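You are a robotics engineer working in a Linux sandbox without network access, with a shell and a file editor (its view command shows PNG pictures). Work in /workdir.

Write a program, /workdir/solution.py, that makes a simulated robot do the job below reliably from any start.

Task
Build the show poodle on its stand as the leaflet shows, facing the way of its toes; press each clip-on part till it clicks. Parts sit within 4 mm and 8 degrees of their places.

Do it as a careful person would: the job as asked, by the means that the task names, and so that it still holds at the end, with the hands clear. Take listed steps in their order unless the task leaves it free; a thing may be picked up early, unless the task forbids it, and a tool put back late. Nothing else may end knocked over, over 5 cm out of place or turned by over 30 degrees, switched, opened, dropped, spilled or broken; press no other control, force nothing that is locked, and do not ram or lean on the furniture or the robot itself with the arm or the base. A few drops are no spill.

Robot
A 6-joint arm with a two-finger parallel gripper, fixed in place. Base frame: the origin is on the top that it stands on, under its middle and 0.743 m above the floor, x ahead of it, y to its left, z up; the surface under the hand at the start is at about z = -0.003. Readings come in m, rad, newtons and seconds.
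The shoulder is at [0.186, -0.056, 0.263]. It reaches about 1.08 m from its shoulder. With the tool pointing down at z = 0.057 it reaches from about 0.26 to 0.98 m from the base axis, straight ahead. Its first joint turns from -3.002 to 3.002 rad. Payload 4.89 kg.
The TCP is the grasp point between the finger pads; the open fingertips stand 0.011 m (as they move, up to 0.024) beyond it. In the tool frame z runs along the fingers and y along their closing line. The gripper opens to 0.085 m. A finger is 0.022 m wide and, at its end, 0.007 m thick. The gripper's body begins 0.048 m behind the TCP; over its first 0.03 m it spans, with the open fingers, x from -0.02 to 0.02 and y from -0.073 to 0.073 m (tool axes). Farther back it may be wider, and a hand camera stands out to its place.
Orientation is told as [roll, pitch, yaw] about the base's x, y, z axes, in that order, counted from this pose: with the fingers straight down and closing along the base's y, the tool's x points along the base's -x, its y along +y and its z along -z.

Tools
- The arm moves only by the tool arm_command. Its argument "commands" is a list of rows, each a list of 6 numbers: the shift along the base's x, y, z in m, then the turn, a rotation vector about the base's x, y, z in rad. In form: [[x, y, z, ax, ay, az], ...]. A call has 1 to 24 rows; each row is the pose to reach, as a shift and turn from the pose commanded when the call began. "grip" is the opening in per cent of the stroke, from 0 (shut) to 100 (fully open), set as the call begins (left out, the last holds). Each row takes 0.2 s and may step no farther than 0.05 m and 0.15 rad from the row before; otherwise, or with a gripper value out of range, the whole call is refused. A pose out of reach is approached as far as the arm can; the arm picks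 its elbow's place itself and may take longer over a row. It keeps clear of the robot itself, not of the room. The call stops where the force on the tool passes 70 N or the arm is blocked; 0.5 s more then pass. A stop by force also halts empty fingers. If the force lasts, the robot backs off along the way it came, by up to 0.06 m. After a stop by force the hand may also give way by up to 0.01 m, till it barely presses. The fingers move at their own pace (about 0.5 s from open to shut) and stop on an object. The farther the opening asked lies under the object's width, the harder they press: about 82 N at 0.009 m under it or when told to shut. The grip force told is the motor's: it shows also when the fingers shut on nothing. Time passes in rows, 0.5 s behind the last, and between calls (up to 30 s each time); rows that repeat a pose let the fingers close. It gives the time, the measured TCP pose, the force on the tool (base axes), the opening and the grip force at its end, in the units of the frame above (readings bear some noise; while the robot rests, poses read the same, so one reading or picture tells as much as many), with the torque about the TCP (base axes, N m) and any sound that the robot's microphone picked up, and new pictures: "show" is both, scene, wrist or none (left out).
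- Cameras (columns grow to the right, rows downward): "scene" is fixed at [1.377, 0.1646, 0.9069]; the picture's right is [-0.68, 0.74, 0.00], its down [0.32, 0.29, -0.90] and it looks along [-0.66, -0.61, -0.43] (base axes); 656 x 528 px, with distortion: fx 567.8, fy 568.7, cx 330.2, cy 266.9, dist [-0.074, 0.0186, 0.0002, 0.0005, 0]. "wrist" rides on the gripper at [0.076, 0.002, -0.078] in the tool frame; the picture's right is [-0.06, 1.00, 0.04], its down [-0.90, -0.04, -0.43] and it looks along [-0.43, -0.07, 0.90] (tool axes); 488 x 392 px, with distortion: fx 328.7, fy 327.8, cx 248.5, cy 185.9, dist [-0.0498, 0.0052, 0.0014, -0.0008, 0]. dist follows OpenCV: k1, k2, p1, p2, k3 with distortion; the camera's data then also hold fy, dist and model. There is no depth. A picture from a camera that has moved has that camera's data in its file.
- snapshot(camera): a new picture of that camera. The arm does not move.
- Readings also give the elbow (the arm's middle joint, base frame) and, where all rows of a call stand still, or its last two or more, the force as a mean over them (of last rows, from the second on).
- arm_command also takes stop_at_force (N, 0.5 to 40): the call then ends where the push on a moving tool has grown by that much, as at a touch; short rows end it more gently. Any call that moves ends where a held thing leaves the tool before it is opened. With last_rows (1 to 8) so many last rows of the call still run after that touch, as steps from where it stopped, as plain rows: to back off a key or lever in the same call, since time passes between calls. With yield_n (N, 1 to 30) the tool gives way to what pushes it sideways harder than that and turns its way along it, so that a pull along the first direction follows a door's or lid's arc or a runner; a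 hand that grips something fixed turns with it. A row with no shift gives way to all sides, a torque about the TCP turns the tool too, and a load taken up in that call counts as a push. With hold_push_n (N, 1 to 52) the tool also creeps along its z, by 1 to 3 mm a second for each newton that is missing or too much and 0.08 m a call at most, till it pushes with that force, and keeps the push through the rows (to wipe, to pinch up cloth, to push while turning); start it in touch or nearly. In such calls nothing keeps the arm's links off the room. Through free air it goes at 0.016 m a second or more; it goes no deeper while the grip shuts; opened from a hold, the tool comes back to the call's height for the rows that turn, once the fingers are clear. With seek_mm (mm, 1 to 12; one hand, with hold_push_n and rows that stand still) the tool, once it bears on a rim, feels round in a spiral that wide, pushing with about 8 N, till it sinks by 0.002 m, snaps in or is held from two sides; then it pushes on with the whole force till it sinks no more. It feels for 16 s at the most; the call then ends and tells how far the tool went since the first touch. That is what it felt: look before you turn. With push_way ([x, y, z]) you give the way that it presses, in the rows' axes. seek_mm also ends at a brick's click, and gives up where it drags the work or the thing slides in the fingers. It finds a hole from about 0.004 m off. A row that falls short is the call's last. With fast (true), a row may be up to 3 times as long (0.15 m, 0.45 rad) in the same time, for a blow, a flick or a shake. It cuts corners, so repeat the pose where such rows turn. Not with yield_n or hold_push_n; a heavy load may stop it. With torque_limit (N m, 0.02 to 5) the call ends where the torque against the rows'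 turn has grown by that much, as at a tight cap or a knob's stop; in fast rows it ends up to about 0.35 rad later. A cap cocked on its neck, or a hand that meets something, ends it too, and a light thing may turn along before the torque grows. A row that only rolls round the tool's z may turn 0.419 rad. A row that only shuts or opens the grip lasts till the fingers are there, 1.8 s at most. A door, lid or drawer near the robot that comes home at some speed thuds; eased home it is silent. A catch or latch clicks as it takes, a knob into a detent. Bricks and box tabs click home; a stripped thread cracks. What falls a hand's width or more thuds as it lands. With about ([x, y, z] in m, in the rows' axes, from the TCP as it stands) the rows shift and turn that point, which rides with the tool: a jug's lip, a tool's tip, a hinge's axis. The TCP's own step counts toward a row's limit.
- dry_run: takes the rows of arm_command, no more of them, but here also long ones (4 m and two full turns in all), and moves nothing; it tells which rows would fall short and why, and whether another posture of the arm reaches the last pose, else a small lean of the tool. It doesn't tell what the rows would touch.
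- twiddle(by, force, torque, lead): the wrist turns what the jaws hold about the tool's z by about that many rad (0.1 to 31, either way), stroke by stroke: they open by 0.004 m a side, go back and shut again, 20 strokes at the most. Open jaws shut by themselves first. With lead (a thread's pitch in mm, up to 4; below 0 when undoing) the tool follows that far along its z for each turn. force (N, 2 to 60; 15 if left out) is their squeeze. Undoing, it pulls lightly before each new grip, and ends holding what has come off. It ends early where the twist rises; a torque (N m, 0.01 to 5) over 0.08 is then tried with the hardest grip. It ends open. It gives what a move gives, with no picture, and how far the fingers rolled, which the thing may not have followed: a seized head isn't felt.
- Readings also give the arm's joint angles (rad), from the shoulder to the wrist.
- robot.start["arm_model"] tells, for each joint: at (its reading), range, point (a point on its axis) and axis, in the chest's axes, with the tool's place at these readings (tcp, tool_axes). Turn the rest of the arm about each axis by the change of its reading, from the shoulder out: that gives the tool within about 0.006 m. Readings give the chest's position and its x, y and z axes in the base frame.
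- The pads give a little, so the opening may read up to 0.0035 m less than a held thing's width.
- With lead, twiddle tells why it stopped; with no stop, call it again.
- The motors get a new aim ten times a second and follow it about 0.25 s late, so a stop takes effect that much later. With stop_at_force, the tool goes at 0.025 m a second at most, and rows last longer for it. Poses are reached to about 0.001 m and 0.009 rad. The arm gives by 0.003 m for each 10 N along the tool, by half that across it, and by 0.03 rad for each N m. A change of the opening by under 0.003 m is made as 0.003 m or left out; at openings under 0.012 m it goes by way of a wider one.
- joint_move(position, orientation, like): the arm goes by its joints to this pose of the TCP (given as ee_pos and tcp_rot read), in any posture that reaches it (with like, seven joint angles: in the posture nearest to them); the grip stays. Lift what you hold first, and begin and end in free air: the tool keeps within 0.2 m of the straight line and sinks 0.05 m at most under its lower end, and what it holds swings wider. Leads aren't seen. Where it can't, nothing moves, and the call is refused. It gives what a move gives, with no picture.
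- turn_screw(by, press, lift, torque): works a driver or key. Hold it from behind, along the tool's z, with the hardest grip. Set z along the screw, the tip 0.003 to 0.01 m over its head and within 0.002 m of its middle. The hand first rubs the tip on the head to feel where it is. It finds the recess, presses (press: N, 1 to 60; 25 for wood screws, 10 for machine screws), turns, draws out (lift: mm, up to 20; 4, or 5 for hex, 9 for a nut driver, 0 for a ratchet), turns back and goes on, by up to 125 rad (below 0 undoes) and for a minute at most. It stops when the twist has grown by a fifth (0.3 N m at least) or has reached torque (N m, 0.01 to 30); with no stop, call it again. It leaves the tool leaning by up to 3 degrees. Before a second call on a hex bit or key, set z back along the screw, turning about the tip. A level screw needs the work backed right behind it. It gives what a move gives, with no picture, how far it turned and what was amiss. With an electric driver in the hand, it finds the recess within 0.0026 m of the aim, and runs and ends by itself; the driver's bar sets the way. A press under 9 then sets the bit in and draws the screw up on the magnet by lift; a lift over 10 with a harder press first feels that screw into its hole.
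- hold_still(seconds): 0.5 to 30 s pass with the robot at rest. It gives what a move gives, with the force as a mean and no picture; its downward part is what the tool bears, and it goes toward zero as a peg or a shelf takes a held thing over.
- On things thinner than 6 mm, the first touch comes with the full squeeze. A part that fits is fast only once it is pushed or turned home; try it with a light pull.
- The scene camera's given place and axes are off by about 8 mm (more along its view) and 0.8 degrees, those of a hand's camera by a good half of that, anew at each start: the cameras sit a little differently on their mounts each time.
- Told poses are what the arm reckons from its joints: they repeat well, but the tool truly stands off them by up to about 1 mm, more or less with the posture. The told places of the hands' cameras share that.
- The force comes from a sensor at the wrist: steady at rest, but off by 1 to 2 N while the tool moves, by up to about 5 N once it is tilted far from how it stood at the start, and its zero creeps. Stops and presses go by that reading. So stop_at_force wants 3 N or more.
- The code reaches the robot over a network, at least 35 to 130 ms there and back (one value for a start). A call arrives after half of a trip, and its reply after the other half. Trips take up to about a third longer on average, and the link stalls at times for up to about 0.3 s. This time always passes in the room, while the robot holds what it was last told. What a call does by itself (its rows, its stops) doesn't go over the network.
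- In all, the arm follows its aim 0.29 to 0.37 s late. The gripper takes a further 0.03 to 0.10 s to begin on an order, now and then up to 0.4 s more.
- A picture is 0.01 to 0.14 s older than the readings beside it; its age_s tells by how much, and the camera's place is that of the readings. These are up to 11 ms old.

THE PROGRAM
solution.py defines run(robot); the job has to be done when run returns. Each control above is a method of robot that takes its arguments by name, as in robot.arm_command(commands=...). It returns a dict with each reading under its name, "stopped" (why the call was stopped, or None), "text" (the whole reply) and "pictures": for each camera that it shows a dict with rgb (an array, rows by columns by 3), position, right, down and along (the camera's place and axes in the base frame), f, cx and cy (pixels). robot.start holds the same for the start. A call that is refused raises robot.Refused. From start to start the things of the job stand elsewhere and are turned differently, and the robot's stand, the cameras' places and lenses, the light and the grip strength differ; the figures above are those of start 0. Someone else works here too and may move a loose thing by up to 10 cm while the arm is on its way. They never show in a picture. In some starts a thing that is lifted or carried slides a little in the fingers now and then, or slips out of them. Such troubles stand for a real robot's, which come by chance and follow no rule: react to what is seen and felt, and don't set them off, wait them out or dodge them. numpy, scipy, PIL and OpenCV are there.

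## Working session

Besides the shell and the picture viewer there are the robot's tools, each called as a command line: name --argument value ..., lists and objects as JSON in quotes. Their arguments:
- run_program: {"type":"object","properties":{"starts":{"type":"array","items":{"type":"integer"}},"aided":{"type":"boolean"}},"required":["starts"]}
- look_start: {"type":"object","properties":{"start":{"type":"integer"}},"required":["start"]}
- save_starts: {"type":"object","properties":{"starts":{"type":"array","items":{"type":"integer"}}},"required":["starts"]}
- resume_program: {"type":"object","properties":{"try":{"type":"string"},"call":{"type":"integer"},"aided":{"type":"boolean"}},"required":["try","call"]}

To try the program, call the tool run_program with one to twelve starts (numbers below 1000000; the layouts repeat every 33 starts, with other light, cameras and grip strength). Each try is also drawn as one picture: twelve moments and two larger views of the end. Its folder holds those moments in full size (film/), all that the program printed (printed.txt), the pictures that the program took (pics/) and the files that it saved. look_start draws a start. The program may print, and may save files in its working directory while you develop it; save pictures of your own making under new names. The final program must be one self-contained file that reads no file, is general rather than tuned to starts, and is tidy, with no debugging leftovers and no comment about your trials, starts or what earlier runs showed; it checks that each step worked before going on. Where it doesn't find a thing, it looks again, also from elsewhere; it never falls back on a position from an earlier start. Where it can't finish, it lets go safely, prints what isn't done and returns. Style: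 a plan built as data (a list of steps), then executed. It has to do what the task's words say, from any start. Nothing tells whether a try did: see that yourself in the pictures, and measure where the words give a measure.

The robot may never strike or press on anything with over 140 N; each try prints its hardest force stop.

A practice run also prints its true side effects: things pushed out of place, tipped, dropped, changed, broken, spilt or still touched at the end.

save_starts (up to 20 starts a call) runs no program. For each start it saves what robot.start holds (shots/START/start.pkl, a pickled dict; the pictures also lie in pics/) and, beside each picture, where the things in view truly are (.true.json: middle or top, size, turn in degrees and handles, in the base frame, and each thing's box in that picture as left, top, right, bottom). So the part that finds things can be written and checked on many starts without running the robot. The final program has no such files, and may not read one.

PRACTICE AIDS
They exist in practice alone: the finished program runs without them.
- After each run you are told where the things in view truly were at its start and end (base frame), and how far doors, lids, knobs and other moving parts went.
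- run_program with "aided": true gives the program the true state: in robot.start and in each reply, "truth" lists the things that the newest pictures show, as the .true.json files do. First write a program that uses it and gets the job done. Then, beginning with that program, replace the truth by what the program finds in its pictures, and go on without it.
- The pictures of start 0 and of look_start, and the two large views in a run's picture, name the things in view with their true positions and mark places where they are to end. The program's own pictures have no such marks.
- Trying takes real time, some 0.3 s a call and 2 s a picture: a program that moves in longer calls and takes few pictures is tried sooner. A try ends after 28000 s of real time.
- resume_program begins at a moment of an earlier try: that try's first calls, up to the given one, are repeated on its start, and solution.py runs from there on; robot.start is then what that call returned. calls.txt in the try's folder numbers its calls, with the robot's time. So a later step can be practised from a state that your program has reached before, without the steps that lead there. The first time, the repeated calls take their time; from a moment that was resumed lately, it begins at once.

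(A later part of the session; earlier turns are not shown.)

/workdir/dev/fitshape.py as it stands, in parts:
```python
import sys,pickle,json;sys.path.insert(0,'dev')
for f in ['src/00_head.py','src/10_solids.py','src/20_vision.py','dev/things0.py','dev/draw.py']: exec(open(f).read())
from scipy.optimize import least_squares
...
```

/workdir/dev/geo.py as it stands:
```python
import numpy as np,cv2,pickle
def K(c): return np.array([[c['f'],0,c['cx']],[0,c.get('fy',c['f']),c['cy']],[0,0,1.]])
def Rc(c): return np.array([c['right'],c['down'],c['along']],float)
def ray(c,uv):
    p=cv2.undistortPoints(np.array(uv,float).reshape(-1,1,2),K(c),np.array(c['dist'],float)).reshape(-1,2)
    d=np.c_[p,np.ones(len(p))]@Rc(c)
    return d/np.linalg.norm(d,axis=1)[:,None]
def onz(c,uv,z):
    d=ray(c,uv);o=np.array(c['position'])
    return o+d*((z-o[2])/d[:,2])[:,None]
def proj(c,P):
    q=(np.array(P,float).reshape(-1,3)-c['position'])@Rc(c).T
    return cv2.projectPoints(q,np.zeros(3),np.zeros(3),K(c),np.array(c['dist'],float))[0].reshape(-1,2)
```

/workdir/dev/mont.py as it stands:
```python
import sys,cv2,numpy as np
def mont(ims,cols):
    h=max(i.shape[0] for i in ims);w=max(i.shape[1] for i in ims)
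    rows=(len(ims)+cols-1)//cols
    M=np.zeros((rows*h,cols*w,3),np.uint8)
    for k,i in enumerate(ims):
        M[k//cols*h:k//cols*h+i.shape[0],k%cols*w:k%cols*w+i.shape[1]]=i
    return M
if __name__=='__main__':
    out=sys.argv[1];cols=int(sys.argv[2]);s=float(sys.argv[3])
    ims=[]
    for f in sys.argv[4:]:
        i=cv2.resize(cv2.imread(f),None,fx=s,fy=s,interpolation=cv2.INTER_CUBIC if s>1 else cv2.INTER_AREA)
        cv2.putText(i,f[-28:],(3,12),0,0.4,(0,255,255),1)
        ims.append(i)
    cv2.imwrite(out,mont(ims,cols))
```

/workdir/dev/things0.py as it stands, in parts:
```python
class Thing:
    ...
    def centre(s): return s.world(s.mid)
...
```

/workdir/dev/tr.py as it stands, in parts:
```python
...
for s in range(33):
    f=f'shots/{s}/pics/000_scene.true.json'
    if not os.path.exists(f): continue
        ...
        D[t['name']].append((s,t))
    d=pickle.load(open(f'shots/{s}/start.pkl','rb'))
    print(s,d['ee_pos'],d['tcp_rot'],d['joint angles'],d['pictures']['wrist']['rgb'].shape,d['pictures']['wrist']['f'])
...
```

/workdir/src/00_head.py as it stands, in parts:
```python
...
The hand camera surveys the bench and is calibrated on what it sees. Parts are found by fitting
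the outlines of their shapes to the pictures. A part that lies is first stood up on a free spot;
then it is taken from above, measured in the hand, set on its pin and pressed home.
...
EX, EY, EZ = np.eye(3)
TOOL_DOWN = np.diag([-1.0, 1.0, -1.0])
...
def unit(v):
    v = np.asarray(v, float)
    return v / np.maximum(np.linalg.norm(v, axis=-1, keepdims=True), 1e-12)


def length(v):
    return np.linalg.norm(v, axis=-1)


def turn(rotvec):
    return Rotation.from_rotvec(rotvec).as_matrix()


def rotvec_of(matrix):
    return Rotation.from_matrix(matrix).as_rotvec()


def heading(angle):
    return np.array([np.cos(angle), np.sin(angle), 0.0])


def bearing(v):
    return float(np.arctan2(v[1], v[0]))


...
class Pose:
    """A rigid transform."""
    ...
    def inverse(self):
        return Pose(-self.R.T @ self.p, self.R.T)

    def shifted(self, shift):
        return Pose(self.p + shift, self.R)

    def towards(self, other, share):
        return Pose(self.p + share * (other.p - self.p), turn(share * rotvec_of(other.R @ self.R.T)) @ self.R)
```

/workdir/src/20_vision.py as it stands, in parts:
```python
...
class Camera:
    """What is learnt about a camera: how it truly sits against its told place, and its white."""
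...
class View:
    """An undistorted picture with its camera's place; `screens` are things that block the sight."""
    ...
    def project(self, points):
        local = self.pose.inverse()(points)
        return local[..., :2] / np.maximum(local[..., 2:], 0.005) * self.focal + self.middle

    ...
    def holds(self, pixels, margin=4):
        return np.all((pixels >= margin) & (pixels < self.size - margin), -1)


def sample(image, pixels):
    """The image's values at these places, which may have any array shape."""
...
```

View /tmp/a.png

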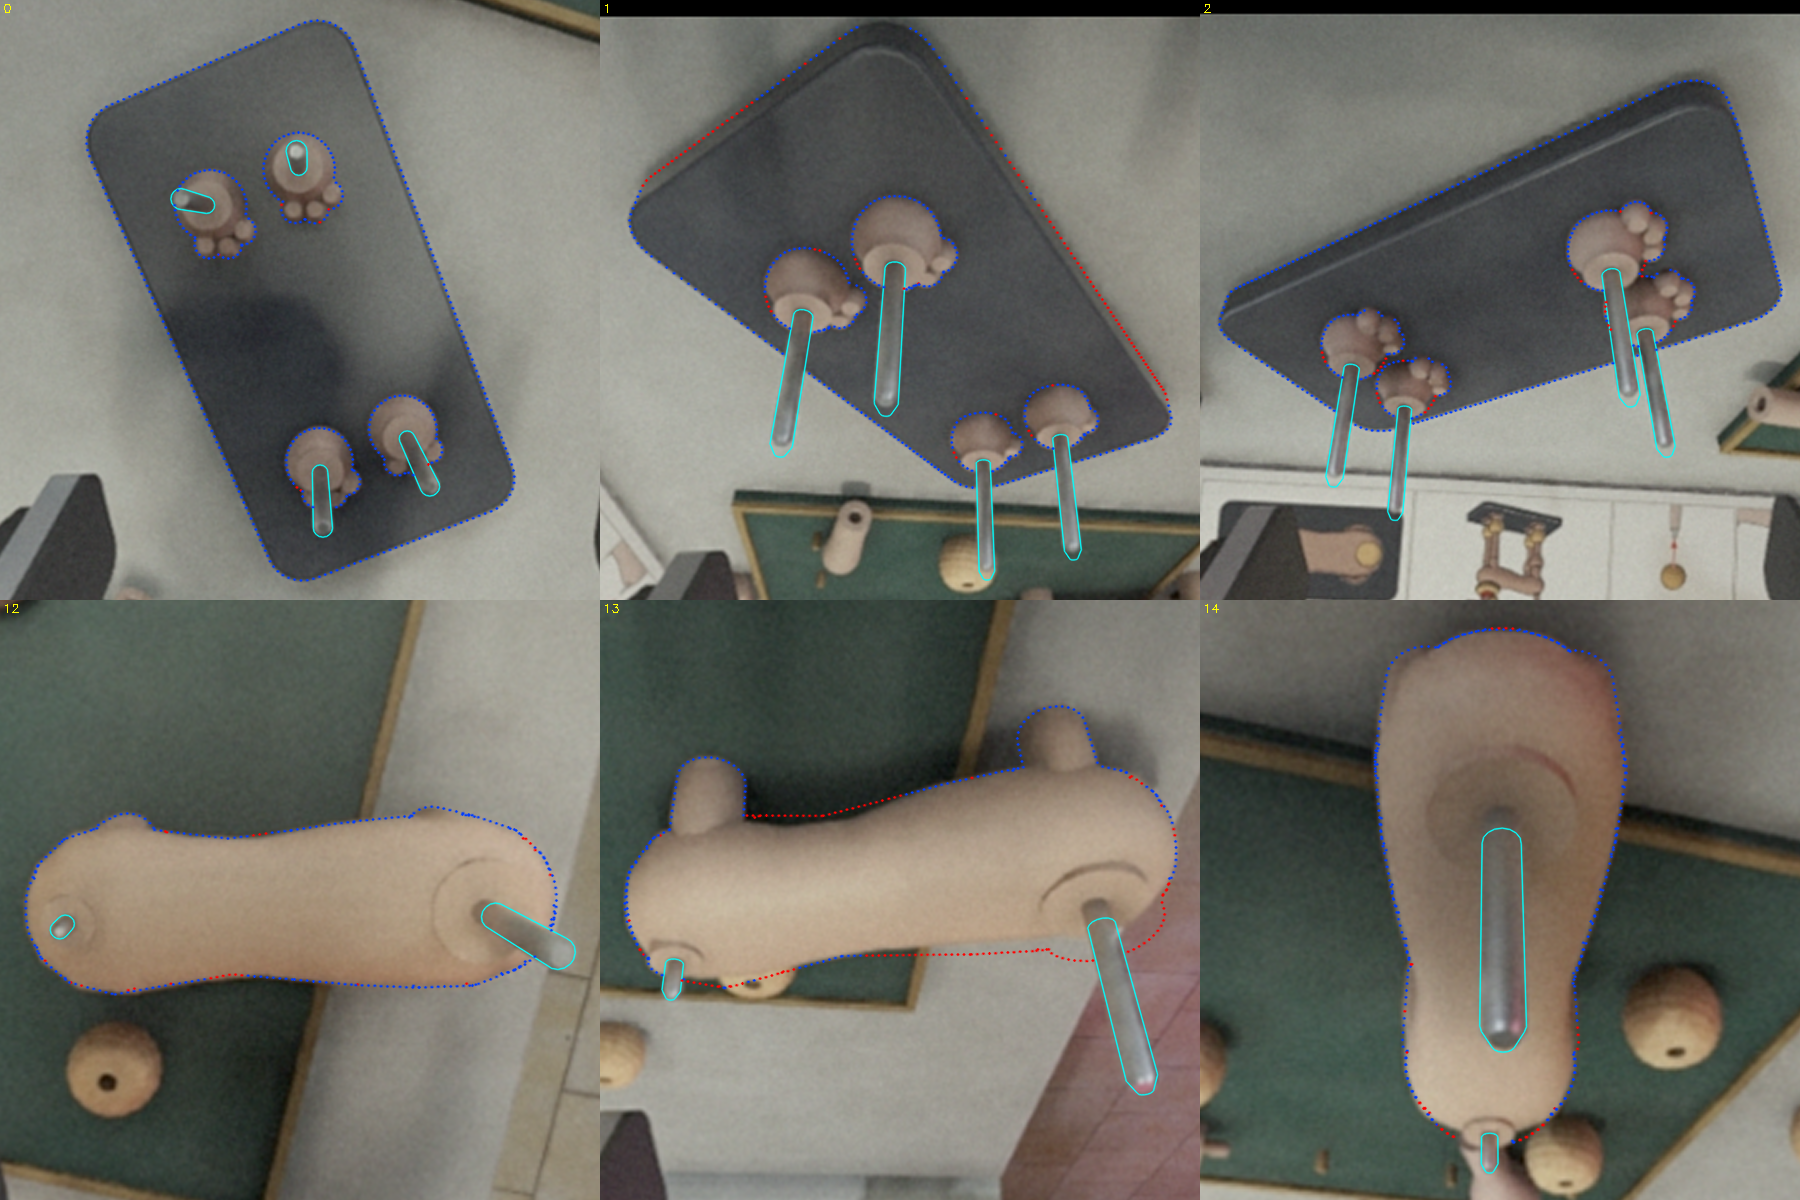

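View /tmp/b.png

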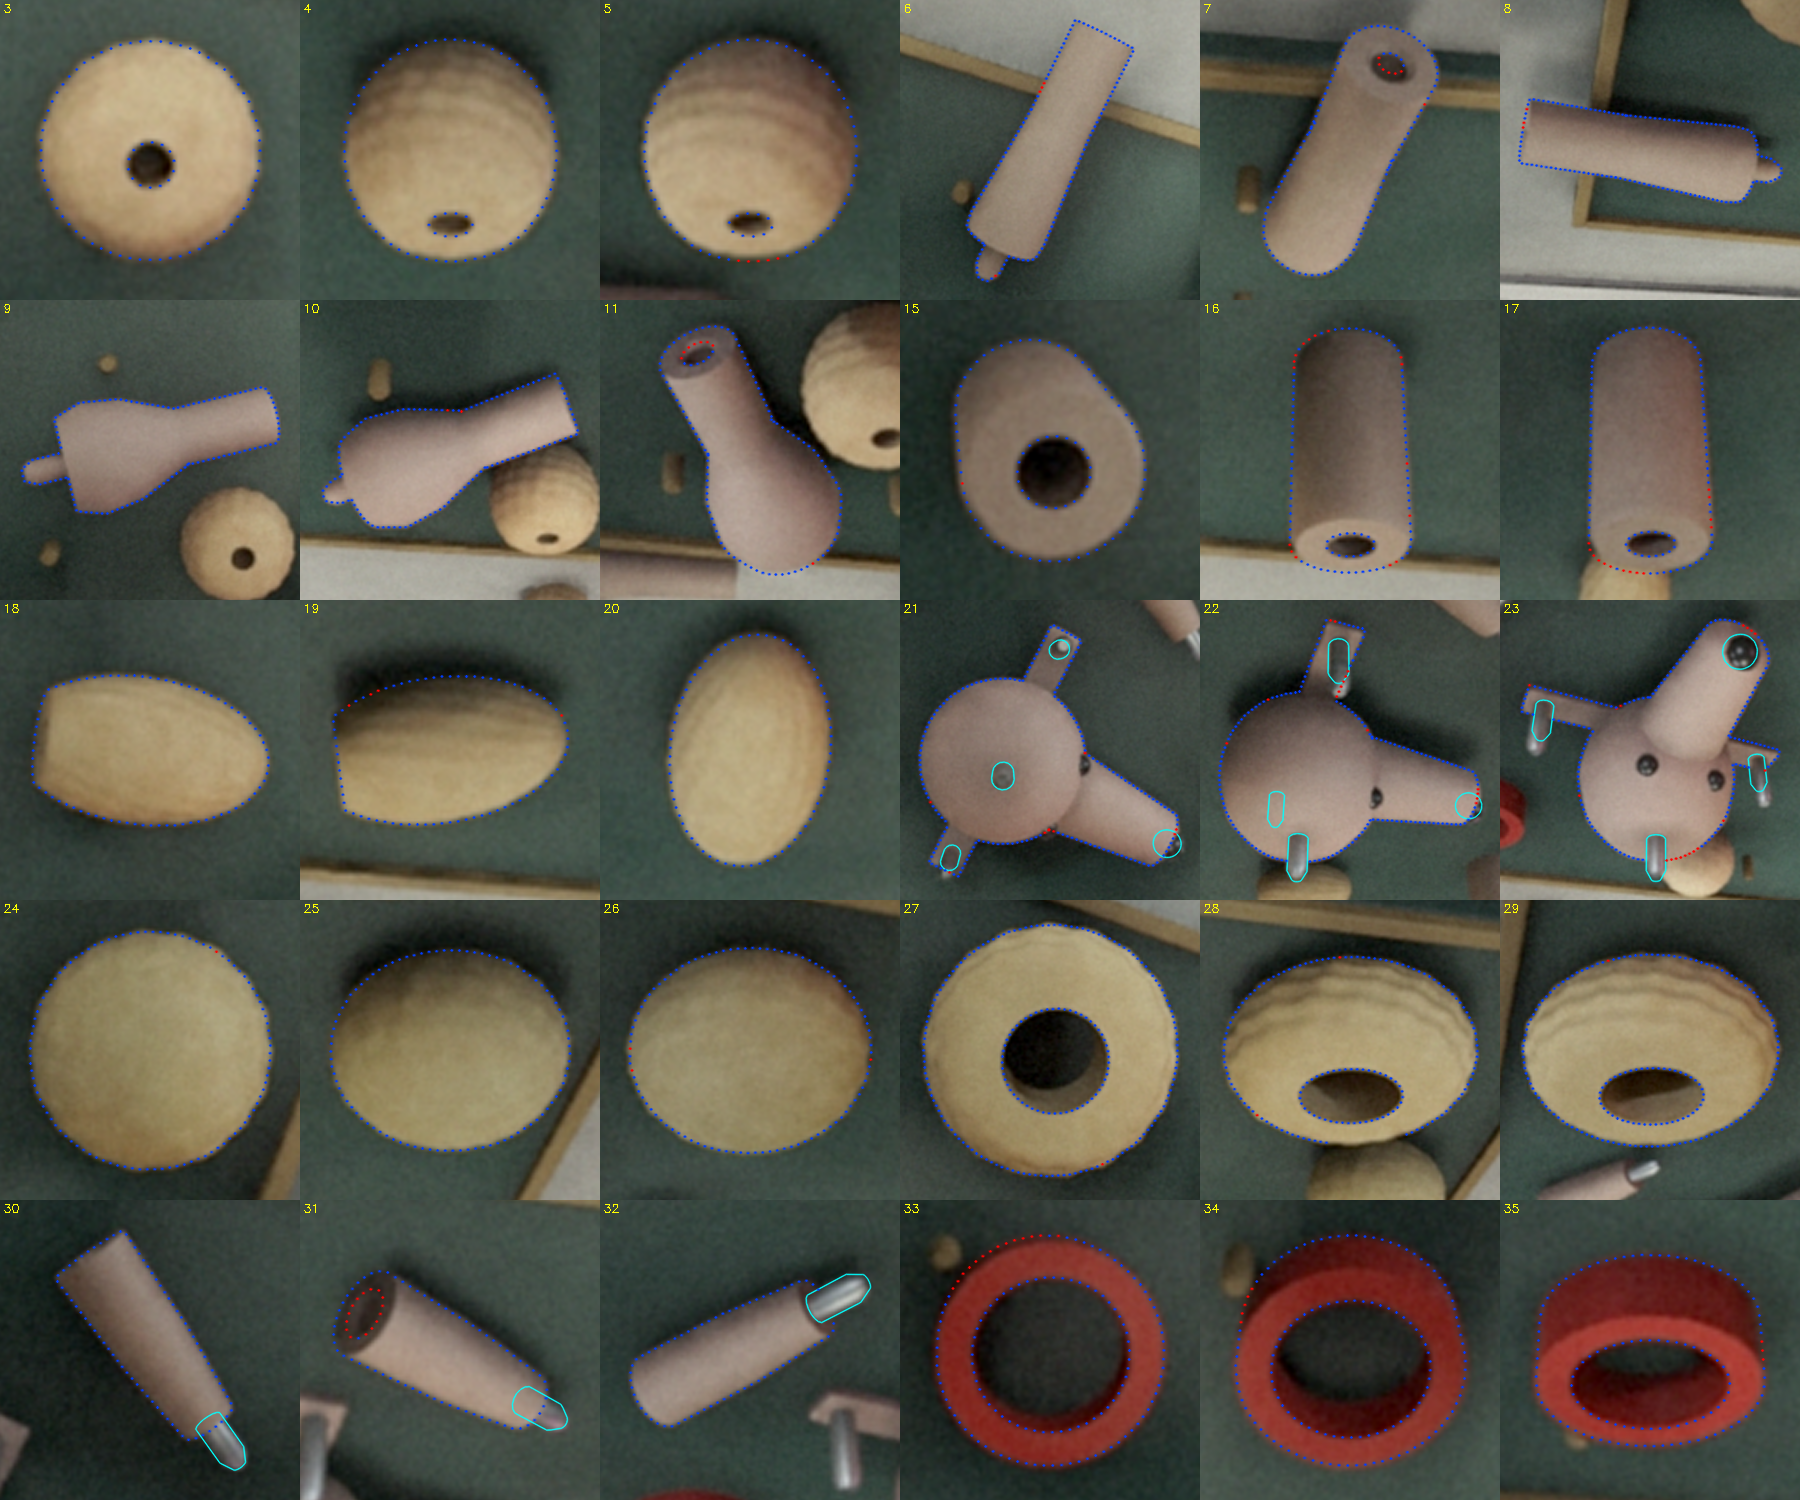

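```bash
cd /workdir; cat > src/30_mats.py <<'E'
# --------------------------------------------------------------------------- finding things

class Chart:
    """A square, level grid of cells round a centre."""

    def __init__(self, centre, radius, cell):
        self.cell = cell
        line = np.arange(-radius, radius, cell)
        self.xy = np.dstack(np.meshgrid(line + centre[0], line + centre[1]))

    def points(self, height):
        return np.dstack([self.xy, np.broadcast_to(height, self.xy.shape[:2])])

    def disc(self, radius):
        size = 2 * int(round(radius / self.cell)) + 1
        return cv2.getStructuringElement(cv2.MORPH_ELLIPSE, (size, size))

    def mean(self, values, kernel):
        return cv2.filter2D(values.astype(np.float32), -1, kernel / kernel.sum(), borderType=cv2.BORDER_CONSTANT)

    def peaks(self, score, apart, floor, count):
        """The highest local maxima, as (row, column)."""
        top = ndimage.maximum_filter(score, 2 * int(apart / self.cell) + 1)
        cells = np.argwhere((score == top) & (score > floor))
        return sorted(map(tuple, cells), key=lambda cell: -score[cell])[:count]


def spot_mats(views):
    """The rough middles of the two green mats, or None."""
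    chart = Chart((0, 0), 1.3, 0.01)
    points = chart.points(0.0)
    score = np.zeros(points.shape[:2], np.float32)
    inner, ring = chart.disc(0.12), chart.disc(0.24) - np.pad(chart.disc(0.19), 5)
    for view in views:
        pixels = view.project(points)
        seen = view.holds(pixels)
        colour = np.log(sample(cv2.GaussianBlur(view.rgb, (0, 0), 1), pixels) + 8)
        light = colour.mean(2)
        near = seen & (length(chart.xy) < 0.9)
        if near.sum() < 500:
            continue
        colour -= np.median(colour[near & (light >= np.percentile(light[near], 85))], axis=0)
        red, green, blue = np.moveaxis(colour, 2, 0)
        felt = seen & (green - red > 0.11) & (green - blue > -0.04) & (green < -0.15) & (blue > red)
        bench = seen & (colour.mean(2) > -0.4) & ~felt
        merit = (chart.mean(felt, inner) - chart.mean(felt, ring)) * np.minimum(chart.mean(bench, ring) / 0.35, 1)
        score = np.maximum(score, cv2.GaussianBlur(merit, (0, 0), 3))
    score[(length(chart.xy) < 0.25) | (length(chart.xy) > 1.05)] = 0
    pairs = [pair for pair in itertools.combinations(chart.peaks(score, 0.15, 0.2, 5), 2)
             if 0.45 < length(chart.xy[pair[0]] - chart.xy[pair[1]]) < 0.8]
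    if not pairs:
        return None
    return sorted((points[cell] for cell in max(pairs, key=lambda pair: score[pair[0]] * score[pair[1]])), key=length)


E
cat > /tmp/t.py <<'E'
import sys,pickle,json;sys.path.insert(0,'dev')
for f in ['src/00_head.py','src/10_solids.py','src/20_vision.py','src/30_mats.py']: exec(open(f).read().replace("    if not pairs:","    print([round(float(score[c]),2) for c in chart.peaks(score,.15,.05,4)],end=' ')\n    if not pairs:"))
np.set_printoptions(precision=2,suppress=True,linewidth=170)
A=[]
for s in range(33):
    if s==13: continue
    d=pickle.load(open(f'shots/{s}/start.pkl','rb'))
    m=spot_mats([View(d['pictures']['scene'],Camera())])
    T=json.load(open(f'shots/{s}/pics/000_scene.true.json'))['things']
    if m is None: print(s,None);continue
    u=unit(m[1]-m[0]);mid=(m[0]+m[1])/2;F=np.array([u,np.cross(EZ,u),EZ])
    r=[length(np.array(t['centre'][:2])-[.06,0]) for t in T]
    print(s,'d %.2f'%length(m[1]-m[0]),'stand',(F@(T[0]['centre']-mid))[:2],'base',(F@(np.array([.06,0,0])-mid))[:2],'r %.2f %.2f'%(min(r),max(r)),T[int(np.argmax(r))]['name'])
    A+=[F@(t['centre']-min(m,key=lambda c:length(c-t['centre']))) for t in T[1:]]
print(np.min(A,0),np.max(A,0))
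E
python3 /tmp/t.py
```

```text
[0.51, 0.47, 0.14] 0 d 0.49 stand [-0.03  0.02] base [-0.46 -0.3 ] r 0.21 0.94 ankle cuff
[0.62, 0.37, 0.11] 1 d 0.56 stand [-0.06 -0.01] base [-0.49 -0.44] r 0.31 0.90 poodle body
[0.62, 0.57] 2 d 0.56 stand [ 0.01 -0.  ] base [-0.49 -0.41] r 0.25 1.01 poodle body
[0.57, 0.4, 0.08, 0.07] 3 d 0.57 stand [-0.01 -0.09] base [-0.52 -0.43] r 0.27 1.00 ankle cuff
[0.57, 0.53, 0.13, 0.09] 4 d 0.49 stand [ 0.02 -0.04] base [-0.44 -0.39] r 0.29 0.98 ankle cuff
[0.58, 0.54, 0.16, 0.15] 5 d 0.57 stand [-0.1  -0.03] base [-0.5  -0.32] r 0.30 0.95 hind leg
[0.46, 0.31, 0.07] 6 d 0.54 stand [ 0.02 -0.06] base [-0.46 -0.44] r 0.29 0.99 ankle cuff
[0.49, 0.17, 0.08] 7 None
[0.59, 0.58] 8 d 0.51 stand [-0.07  0.01] base [-0.5  -0.38] r 0.35 0.95 poodle body
[0.65, 0.57] 9 d 0.52 stand [ 0.01 -0.06] base [-0.42 -0.44] r 0.35 0.94 poodle body
[0.52, 0.39, 0.25, 0.05] 10 d 0.54 stand [-0.02 -0.07] base [-0.49 -0.41] r 0.39 0.98 ankle cuff
[0.56, 0.52] 11 d 0.53 stand [0.03 0.02] base [-0.44 -0.29] r 0.32 0.94 ankle cuff
[0.56, 0.39, 0.12] 12 d 0.51 stand [ 0.01 -0.02] base [-0.53 -0.34] r 0.33 0.95 hind leg
[0.4, 0.21, 0.18] 14 d 0.58 stand [-0.06 -0.02] base [-0.52 -0.48] r 0.34 0.96 ankle cuff
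[0.63, 0.54, 0.13] 15 d 0.48 stand [ 0.01 -0.05] base [-0.46 -0.44] r 0.31 0.97 poodle body
[0.46, 0.35, 0.21, 0.18] 16 d 0.52 stand [-0.02 -0.01] base [-0.43 -0.42] r 0.38 0.95 ankle cuff
[0.65, 0.54] 17 d 0.56 stand [0.01 0.02] base [-0.42 -0.41] r 0.33 0.97 poodle body
[0.65, 0.35, 0.12] 18 d 0.53 stand [ 0.02 -0.1 ] base [-0.43 -0.46] r 0.38 0.89 ankle cuff
[0.5, 0.4, 0.17, 0.16] 19 d 0.53 stand [ 0.06 -0.04] base [-0.43 -0.38] r 0.40 0.97 poodle body
[0.45, 0.31, 0.29, 0.1] 20 d 0.51 stand [ 0.01 -0.05] base [-0.48 -0.34] r 0.27 0.97 ankle cuff
[0.42, 0.38, 0.12, 0.09] 21 d 0.54 stand [ 0.   -0.04] base [-0.46 -0.4 ] r 0.32 0.96 poodle body
[0.54, 0.34, 0.15] 22 d 0.53 stand [ 0.01 -0.  ] base [-0.47 -0.33] r 0.36 0.94 ankle cuff
[0.64, 0.42] 23 d 0.52 stand [ 0.05 -0.06] base [-0.46 -0.33] r 0.25 0.97 ankle cuff
[0.6, 0.32, 0.13] 24 d 0.53 stand [-0.02 -0.01] base [-0.44 -0.4 ] r 0.30 0.87 poodle body
[0.66, 0.61, 0.14] 25 d 0.53 stand [-0.01 -0.07] base [-0.52 -0.43] r 0.30 1.01 poodle body
[0.58, 0.47] 26 d 0.53 stand [-0.01 -0.  ] base [-0.42 -0.48] r 0.27 0.92 ankle cuff
[0.57, 0.56] 27 d 0.57 stand [-0.   -0.01] base [-0.39 -0.43] r 0.31 0.96 poodle body
[0.66, 0.31, 0.08] 28 d 0.52 stand [ 0.01 -0.05] base [-0.42 -0.39] r 0.19 0.91 ankle cuff
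[0.53, 0.46, 0.14] 29 d 0.51 stand [ 0.1  -0.05] base [-0.3  -0.54] r 0.41 1.01 ankle cuff
[0.51, 0.44, 0.08] 30 d 0.50 stand [0.01 0.05] base [-0.4  -0.36] r 0.28 0.98 ankle cuff
[0.56, 0.5] 31 d 0.50 stand [-0.05 -0.01] base [-0.46 -0.37] r 0.28 0.94 ankle cuff
[0.48, 0.39, 0.2] 32 d 0.58 stand [-0.04  0.02] base [-0.55 -0.4 ] r 0.35 1.02 poodle body
[-0.27 -0.3  -0.  ] [0.23 0.21 0.07]
```

```bash
cd /workdir; cat > src/40_kin.py <<'E'
# ----------------------------------------------------------------------------------- the arm

class Linkage:
    """The arm's geometry, in the posture with the elbow up and the wrist outward."""

    UPPER, FORE, SIDE, WRIST, TOOL = 0.425, 0.392, 0.134, 0.100, 0.242

    def __init__(self, start):
        model = start["arm_model"]
        self.base = np.add(start["chest position"], model["point"][0])
        self.limits = np.delete(np.array(model["range"], float), 2, 0) + [0.06, -0.06]
        self.limits[2, 0] = 0.25
        self.limits[4, 0] = 0.3
        self.limits[4, 1] = np.pi - 0.3

    def joints(self, pose):
        """The joint angles that give this tool pose, or None."""
        x, _, z = pose.R.T
        centre = pose.p - self.TOOL * z - self.base
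        if length(centre[:2]) < self.SIDE + 0.02:
            return None
        pan = bearing(centre) - np.arcsin(self.SIDE / length(centre[:2]))
        out, side = heading(pan), heading(pan + np.pi / 2)
        pitch = np.arctan2(z @ out, z[2]) % (2 * np.pi) - np.pi / 2
        link = np.sin(pitch) * out + np.cos(pitch) * EZ
        far, high = (centre - self.WRIST * link) @ out, centre[2] - self.WRIST * link[2]
        cosine = (far ** 2 + high ** 2 - self.UPPER ** 2 - self.FORE ** 2) / (2 * self.UPPER * self.FORE)
        if abs(cosine) >= 1:
            return None
        elbow = np.arccos(cosine)
        lift = np.arctan2(far, high) - np.arctan2(self.FORE * np.sin(elbow), self.UPPER + self.FORE * cosine)
        angles = np.array([pan, lift, elbow, lift + elbow + np.pi / 2 - pitch, np.arccos(np.clip(z @ side, -1, 1)),
                           np.arctan2(pose.R[:, 1] @ link, -x @ link)])
        return angles if np.all((angles > self.limits[:, 0]) & (angles < self.limits[:, 1])) else None

    def chain(self, angles):
        """The tool pose at these angles, and the links as (end, end, radius)."""
        pan, lift, elbow, bend, cant, roll = angles
        out, side = heading(pan), heading(pan + np.pi / 2)
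        upper, fore, link, drop = (np.sin(a) * out + np.cos(a) * EZ for a in
                                   (lift, lift + elbow, lift + elbow + np.pi / 2 - bend, lift + elbow + np.pi - bend))
        knee = self.base + self.UPPER * upper
        wrist = knee + self.FORE * fore
        centre = wrist + self.SIDE * side + self.WRIST * link
        z = np.sin(cant) * drop + np.cos(cant) * side
        x = -np.cos(roll) * link - np.sin(roll) * np.cross(z, link)
        links = [(self.base + 0.138 * side, knee + 0.138 * side, 0.062), (knee + 0.138 * side, knee, 0.062),
                 (knee, wrist, 0.048), (wrist - 0.02 * side, wrist + self.SIDE * side, 0.048),
                 (centre - 0.125 * link, centre, 0.048), (centre - 0.025 * z, centre + 0.11 * z, 0.048)]
        return Pose(centre + self.TOOL * z, np.c_[x, np.cross(z, x), z]), links

    def sweep(self, first, last):
        """Tool poses from one set of joint angles to another."""
        count = int(np.ceil(max(np.abs((last - first) * [22, 20, 14, 8, 8, 7.5]).max(), 1)))
        return [self.chain(first + (last - first) * (k + 1) / count)[0] for k in range(count)]


def rows_through(start, poses, step, spin=0.14):
    """Poses from `start` through `poses`, at most `step` and `spin` apart."""
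    path = []
    for pose in poses:
        count = int(np.ceil(max(length(pose.p - start.p) / step, length(rotvec_of(pose.R @ start.R.T)) / spin, 1)))
        path += [start.towards(pose, (k + 1) / count) for k in range(count)]
        start = pose
    return path


def as_commands(start, poses):
    return [np.r_[pose.p - start.p, rotvec_of(pose.R @ start.R.T)].tolist() for pose in poses]


E
cat > dev/exp_survey.py <<'E'
import pickle
class Arm:
    def __init__(s,robot):
        s.robot=robot;s.last=robot.start;s.k=Linkage(robot.start);s.cam=Camera();s.log=[]
        s.mount=s.pose.inverse()@View(robot.start['pictures']['wrist'],s.cam).told
    @property
    def pose(s): return Pose(s.last['ee_pos'],Rotation.from_euler('xyz',s.last['tcp_rot']).as_matrix()@TOOL_DOWN)
    def move(s,poses,step=.048,**k):
        a=s.pose;P=rows_through(a,poses,step);P+=P[-1:]
        while P:
            c,P=P[:20],P[20:]
            s.last=s.robot.arm_command(commands=as_commands(a,c),**k);a=c[-1]
            if s.last['stopped'] or length(a.p-s.pose.p)>.01: print('STOP',s.last['text']);return
    def go(s,p,**k):
        q=s.k.joints(p)
        if q is None: return False
        s.move(s.k.sweep(s.k.joints(s.pose),q),**k);return True
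    def snap(s,tag,cam='wrist'):
        r=s.robot.snapshot(camera=cam);s.log.append((tag,r['pictures'][cam],{k:v for k,v in s.last.items() if k!='pictures'},r.get('truth')));return View(r['pictures'][cam],s.cam)
    def eye(s,pos,at,az):
        a=unit(at-pos);r=unit(np.cross(heading(az),a))
        return Pose(pos,np.c_[r,np.cross(a,r),a])@s.mount.inverse()
def run(robot):
    a=Arm(robot);print(a.k.joints(a.pose),robot.start['joint angles'])
    V=[View(robot.start['pictures']['scene'],Camera())]
    a.move([Pose([*a.pose.p[:2],.4],a.pose.R)])
    b0=bearing(a.pose.p)
    for d in (0,.6,-.6,1.2,-1.2):
        m=spot_mats(V)
        if m: break
        a.go(Pose(heading(b0+d)*.5+EZ*.42,turn(EZ*(b0+d))@TOOL_DOWN));V+=[a.snap('s','scene'),a.snap('w')]
    u=unit(m[1]-m[0]);mid=(m[0]+m[1])/2;back=np.cross(EZ,u);back*=-np.sign(back@mid)
    a.log.append(('mats',m,robot.start,robot.start.get('truth')))
    for du in(-.1,0,.1):
        if a.go(a.eye(mid+u*du-back*(.0 if du else .06)+EZ*.46,mid+back*.2+u*du*.5,bearing(back))): a.snap('leaf')
    for c in m:
        out=unit(c-[.06,0,0]);side=np.cross(EZ,out)
        for dx,dy in [(-.17,-.17),(-.17,.17),(0,0),(.1,.17),(.1,-.17)]:
            ok=False
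            for k in np.linspace(0,.6,13):
                p=c+out*dx+side*dy;p=p+k*(unit(p)*.55-p)
                if a.go(a.eye(p+EZ*.44,c+out*.04+side*dy*.2,bearing(out))): a.snap('mat');print(dx,dy,k);break
    c=np.array(robot.start['truth'][0]['centre'])
    a.go(Pose(c*[1,1,0]+EZ*.36,a.pose.R))
    for az in (-2.2,-1.1,0,1.1,2.2):
        az+=bearing(back)
        if a.go(a.eye(c-heading(az)*.13+EZ*.24,c+heading(az)*.02,az)): a.snap('stand')
    if EXTRA:
        for g in(0,25,50):
            a.move([a.pose]*4,grip=g);a.snap('grip')
        print(robot.dry_run(commands=as_commands(a.pose,[Pose([.3,-.3,.3],a.pose.R),Pose([.17,-.1,.05],a.pose.R)])))
        a.move([Pose([*a.pose.p[:2],.4],a.pose.R)],grip=100)
        sc=robot.start['pictures']['scene'];b=bearing(sc['along'])
        for g,az in [(100,0),(30,0),(30,1.57),(30,3.14)]:
            if a.go(Pose([.72,-.2,.42],turn(EZ*(b+az))@TOOL_DOWN),grip=g): a.move([a.pose]*3);a.snap('hand','scene')
        for n in('poodle head','poodle body'):
            t=[t for t in robot.start['truth'] if t['name']==n][0];c=np.array(t['centre'])
            for az in np.arange(-3,3,.7):
                az+=bearing(c);p=a.eye(c-heading(az)*.17+EZ*.09,c,az);q=p.shifted(EZ*.1)
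                if a.k.joints(p) is None or a.k.joints(q) is None or (q.p-.3*q.R[:,2]-mid)@back>.2 or length(q.p-.3*q.R[:,2]-a.k.base)<.35: continue
                if n=='poodle body': p=p.shifted(EZ*.03)
                a.go(q,grip=100);a.move([p]);a.snap(n);a.move([q])
    pickle.dump(a.log,open('log.pkl','wb'))
E
(cat src/00_head.py src/10_solids.py src/20_vision.py src/30_mats.py src/40_kin.py dev/exp_survey.py; echo EXTRA=True) > solution.py
```

```text
(no output)
```

run_program --starts '[0]' --aided true

```text
start 0: the program ran to its end; ended at 178 s after 104 calls; force stops 0; side effects: none; picture: runs/006_start0/film.png
truly, at the start (base frame, m): poodle stand middle [0.265, -0.501, 0.035], turned -64.0 degrees; ankle cuff middle [0.19, -0.93, 0.01], turned -118.0 degrees; ankle cuff middle [0.286, -0.845, 0.018], turned -71.0 degrees; ankle cuff middle [0.185, -0.82, 0.018], turned -35.0 degrees; ankle cuff middle [0.254, -0.68, 0.018], turned -95.0 degrees; poodle body middle [0.348, -0.786, 0.055], turned 0.0 degrees; poodle neck middle [0.395, -0.321, 0.024], turned -88.0 degrees; mane ring middle [0.439, -0.197, 0.015], turned -165.0 degrees; model collar middle [0.288, -0.176, 0.01], turned -2.0 degrees; foreleg middle [0.192, -0.648, 0.016], turned -112.0 degrees; foreleg middle [0.093, -0.749, 0.007], turned -102.0 degrees; hind leg middle [0.159, -0.793, 0.018], turned -61.0 degrees; hind leg middle [0.05, -0.856, 0.01], turned -46.0 degrees; poodle head middle [0.342, -0.24, 0.029], turned -20.0 degrees; poodle ear middle [0.171, -0.181, 0.008], turned -29.0 degrees; poodle ear middle [0.322, -0.319, 0.015], turned 55.0 degrees
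truly, at the end (base frame, m): poodle stand middle [0.265, -0.501, 0.035], turned -64.0 degrees; ankle cuff middle [0.19, -0.93, 0.01], turned -118.0 degrees; ankle cuff middle [0.286, -0.845, 0.018], turned -71.0 degrees; ankle cuff middle [0.185, -0.82, 0.018], turned -35.0 degrees; ankle cuff middle [0.254, -0.68, 0.018], turned -95.0 degrees; poodle body middle [0.348, -0.786, 0.055], turned 0.0 degrees; poodle neck middle [0.395, -0.321, 0.024], turned -88.0 degrees; mane ring middle [0.439, -0.197, 0.015], turned -165.0 degrees; model collar middle [0.288, -0.176, 0.01], turned -2.0 degrees; foreleg middle [0.192, -0.648, 0.016], turned -112.0 degrees; foreleg middle [0.093, -0.749, 0.007], turned -102.0 degrees; hind leg middle [0.159, -0.793, 0.018], turned -61.0 degrees; hind leg middle [0.05, -0.856, 0.01], turned -46.0 degrees; poodle head middle [0.342, -0.24, 0.029], turned -20.0 degrees; poodle ear middle [0.171, -0.181, 0.008], turned -29.0 degrees; poodle ear middle [0.322, -0.319, 0.015], turned 55.0 degrees
last pose from here)", 'would fall short': "row 2 (row 2: the arm would meet the robot's body; short by 0.154 m and 0.0 rad; no clear posture reaches the last pose from here)", 'truth': [{'name': 'poodle stand', 'centre': [0.265, -0.501, 0.035], 'size': [0.196, 0.103, 0.075], 'yaw': -64.0, 'tilt': 0, 'foot_top_z': [-0.003, 0.072]}, {'name': 'ankle cuff', 'centre': [0.19, -0.93, 0.01], 'size': [0.03, 0.03, 0.026], 'yaw': -118.0, 'tilt': 0, 'foot_top_z': [-0.003, 0.024]}, {'name': 'ankle cuff', 'centre': [0.286, -0.845, 0.018], 'size': [0.03, 0.03, 0.026], 'yaw': -71.0, 'tilt': 0, 'foot_top_z': [0.005, 0.031]}, {'name': 'ankle cuff', 'centre': [0.185, -0.82, 0.018], 'size': [0.03, 0.03, 0.026], 'yaw': -35.0, 'tilt': 0, 'foot_top_z': [0.005, 0.031]},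 {'name': 'ankle cuff', 'centre': [0.254, -0.68, 0.018], 'size': [0.03, 0.03, 0.026], 'yaw': -95.0, 'tilt': 0, 'foot_top_z': [0.005, 0.031]}, {'name': 'poodle body', 'centre': [0.348, -0.786, 0.055], 'size': [0.158, 0.054, 0.107], 'yaw': 0.0, 'tilt': 4, 'foot_top_z': [-0.004, 0.114]}, {'name': 'poodle neck', 'centre': [0.395, -0.321, 0.024], 'size': [0.021, 0.021, 0.039], 'yaw': -88.0, 'tilt': 0, 'foot_top_z': [0.005, 0.044]}, {'name': 'mane ring', 'centre': [0.439, -0.197, 0.015], 'size': [0.053, 0.053, 0.021], 'yaw': -165.0, 'tilt': 0, 'foot_top_z': [0.005, 0.025]}, {'name': 'model collar', 'centre': [0.288, -0.176, 0.01], 'size': [0.031, 0.031, 0.01], 'yaw': -2.0, 'tilt': 0, 'foot_top_z': [0.005, 0.015]}, {'name': 'foreleg', 'centre': [0.192, -0.648, 0.016], 'size': [0.021, 0.021, 0.069], 'yaw': -112.0, 'tilt': 92, 'foot_top_z': [0.004, 0.028]}, {'name': 'foreleg', 'centre': [0.093, -0.749, 0.007], 'size': [0.021, 0.021, 0.069], 'yaw': -102.0, 'tilt': 88, 'foot_top_z': [-0.005, 0.019]}, {'name': 'hind leg', 'centre': [0.159, -0.793, 0.018], 'size': [0.031, 0.031, 0.069], 'yaw': -61.0, 'tilt': 82, 'foot_top_z': [-0.009, 0.044]}, {'name': 'hind leg', 'centre': [0.05, -0.856, 0.01], 'size': [0.031, 0.031, 0.069], 'yaw': -46.0, 'tilt': 82, 'foot_top_z': [-0.013, 0.033]}, {'name': 'poodle head', 'centre': [0.342, -0.24, 0.029], 'size': [0.073, 0.076, 0.048], 'yaw': -20.0, 'tilt': 0, 'foot_top_z': [0.005, 0.052]}, {'name': 'poodle ear', 'centre': [0.171, -0.181, 0.008], 'size': [0.022, 0.022, 0.035], 'yaw': -29.0, 'tilt': 85, 'foot_top_z': [-0.004, 0.021]}, {'name': 'poodle ear', 'centre': [0.322, -0.319, 0.015], 'size': [0.022, 0.022, 0.035], 'yaw': 55.0, 'tilt': 99, 'foot_top_z': [-0.001, 0.031]}], 'pictures': {}}
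```

```bash
cd /workdir; cut -c1-200 runs/006_start0/printed.txt; cat > /tmp/t.py <<'E'
import sys;sys.path.insert(0,'dev')
from geo import *
from mont import mont
L=pickle.load(open('runs/006_start0/log.pkl','rb'))
print([l[0] for l in L])
g=lambda i:(255*(i[...,::-1]/255.)**.7).astype(np.uint8)
cv2.imwrite('/tmp/a.png',mont([cv2.resize(g(l[1]['rgb']),None,fx=.55,fy=.55,interpolation=cv2.INTER_AREA) for l in L if l[0] in('leaf','mat','stand','grip')],7))
H=[]
for l in L:
    if l[0]=='hand':
        p=np.array(l[2]['ee_pos']);c=l[1];e=np.cross(p-c['position'],[0,0,1]);e/=np.linalg.norm(e)
        u,v=np.meshgrid(np.arange(-.13,.13,.00055),np.arange(.19,-.04,-.00055))
        m=proj(c,p+u.reshape(-1,1)*e+v.reshape(-1,1)*[0,0,1]).reshape(u.shape+(2,)).astype(np.float32)
        i=cv2.remap(g(g(c['rgb'])[...,::-1]),m,None,cv2.INTER_CUBIC)
        for x in np.arange(-.12,.13,.02):
            for z in np.arange(-.02,.19,.02): cv2.circle(i,(int((x+.13)/.00055),int((.19-z)/.00055)),3 if abs(x)+abs(z)<.001 else 1,(0,255,255),-1)
        H.append(i)
cv2.imwrite('/tmp/b.png',mont(H,4))
E
python3 /tmp/t.py
```

```text
[-1.98764163  0.76072963  1.01153292  1.77226254  1.57079633 -1.98764163] [-1.988, 0.761, 0.0, 1.012, 1.773, 1.571, -1.988]
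STOP t: 18.1
ee_pos: [0.1234, -0.3627, 0.3806]
tcp_rot: [0.253, 0.146, -1.295]
contact_force: [-0.4, 0.5, 0.6]
torque: [-0.1, -0.04, -0.02]
finger_gap: 0.0853
grasp_force: 0.1
joint angles: [-1.866, -0.23, 0.0, 1.899, 1.41, 1.436, -0.571]
elbow: [0.095, 0.091, 0.6769]
out of reach, approached as far as the arm can: row 18 (row 18: the arm would meet the robot's body; short by 0.016 m and 0.14 rad)
joints allow a turn about the tool's z of: [0.0, -2.443]
chest position: [-0.0, 0.0, 0.263]
chest axes: [[1.0, 0.0, 0.0], [0.0, 1.0, 0.0], [0.0, 0.0, 1.0]]
-0.17 -0.17 0.0
-0.17 0.17 0.0
0 0 0.0
0.1 0.17 0.0
0.1 -0.17 0.0
-0.17 -0.17 0.0
-0.17 0.17 0.0
0 0 0.19999999999999998
0.1 0.17 0.44999999999999996
0.1 -0.17 0.49999999999999994
{'stopped': None, 'text': "would fall short: row 2 (row 2: the arm would meet the robot's body; short by 0.154 m and 0.0 rad; no clear posture reaches the last pose from here)", 'would fall short': "r
['mats', 'leaf', 'leaf', 'leaf', 'mat', 'mat', 'mat', 'mat', 'mat', 'mat', 'mat', 'mat', 'mat', 'mat', 'stand', 'stand', 'stand', 'stand', 'grip', 'grip', 'grip', 'hand', 'hand', 'hand', 'hand', 'poodle head', 'poodle head', 'poodle head', 'poodle head', 'poodle head', 'poodle body', 'poodle body', 'poodle body', 'poodle body', 'poodle body']
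```

View /tmp/a.png

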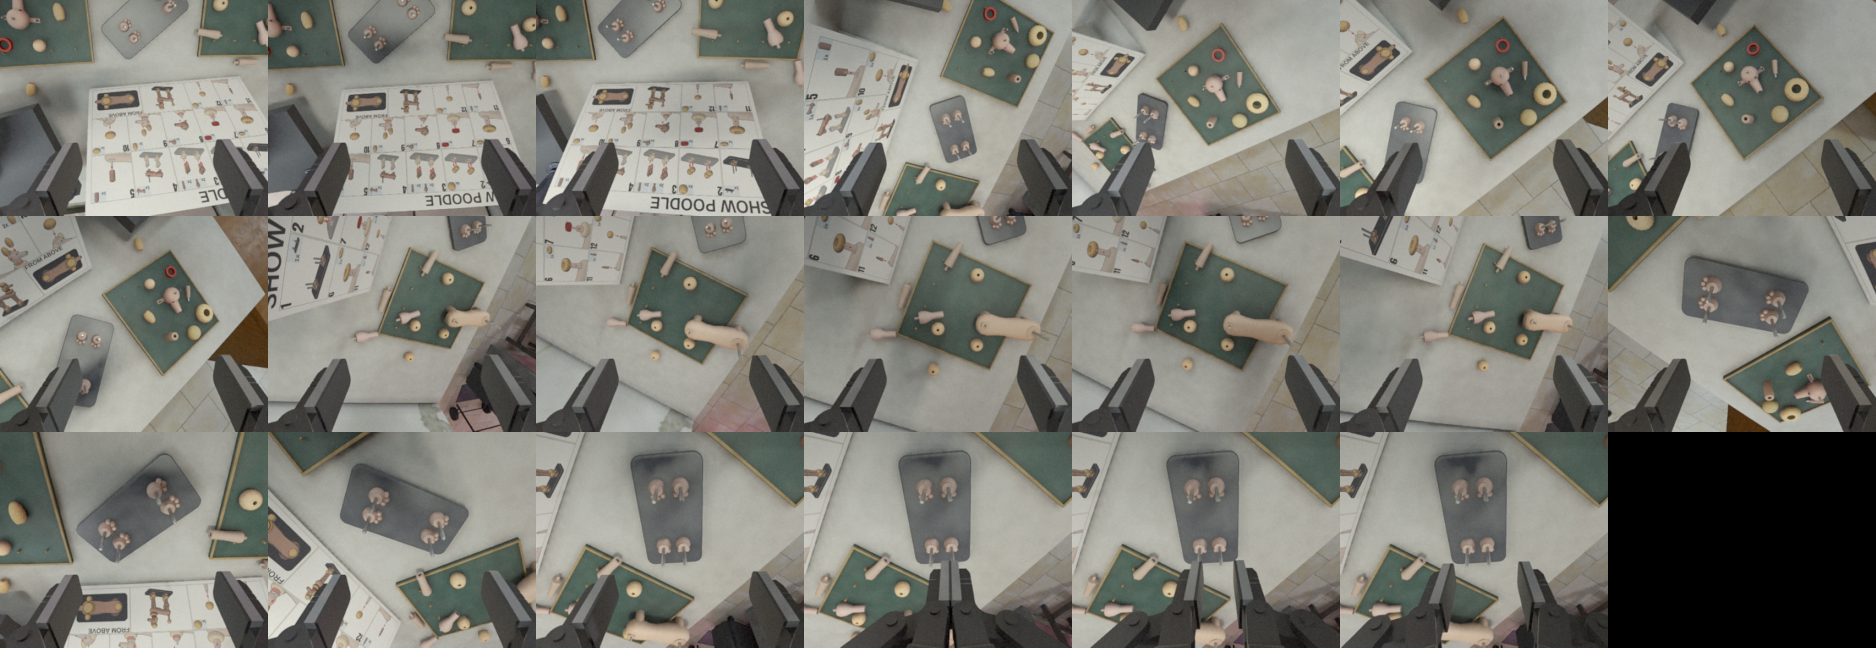

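View /tmp/b.png

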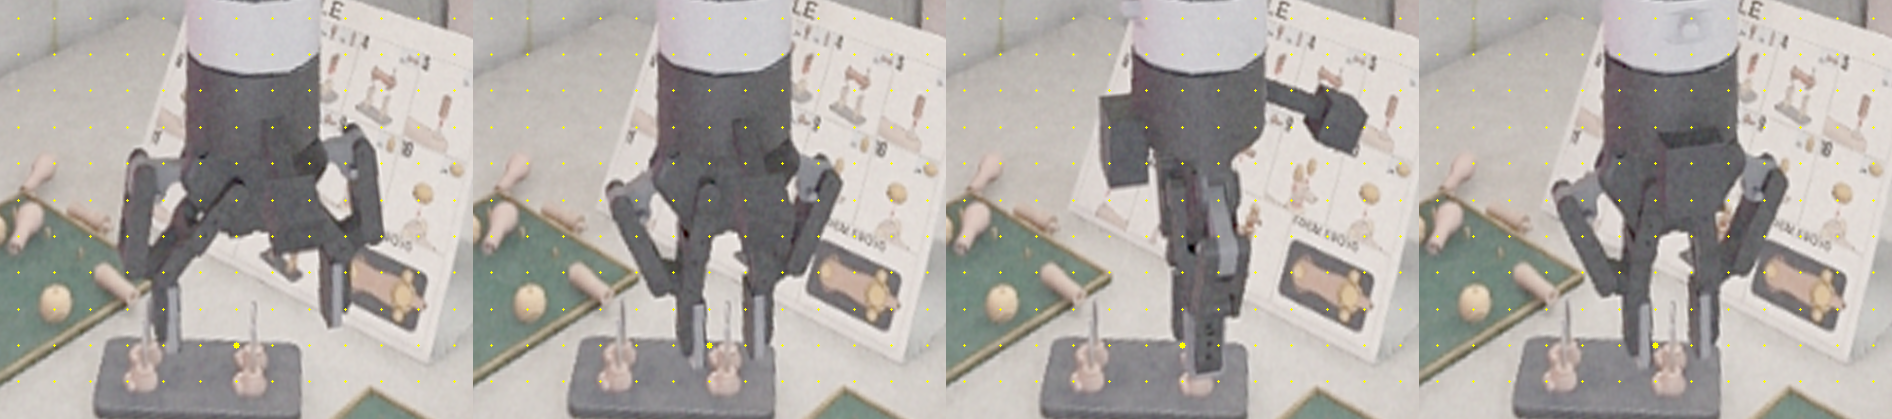

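```bash
cd /workdir; sed -i 's/\[(-.17,-.17),(-.17,.17),(0,0),(.1,.17),(.1,-.17)\]/([(-.17,.17),(0,0),(.1,.17),(.1,-.17)] if c is m[0] else [(-.17,.22),(.1,.17),(0,0),(-.1,-.2)])/' dev/exp_survey.py; (cat src/00_head.py src/10_solids.py src/20_vision.py src/30_mats.py src/40_kin.py dev/exp_survey.py; echo EXTRA=False) > solution.py
```

```text
(no output)
```

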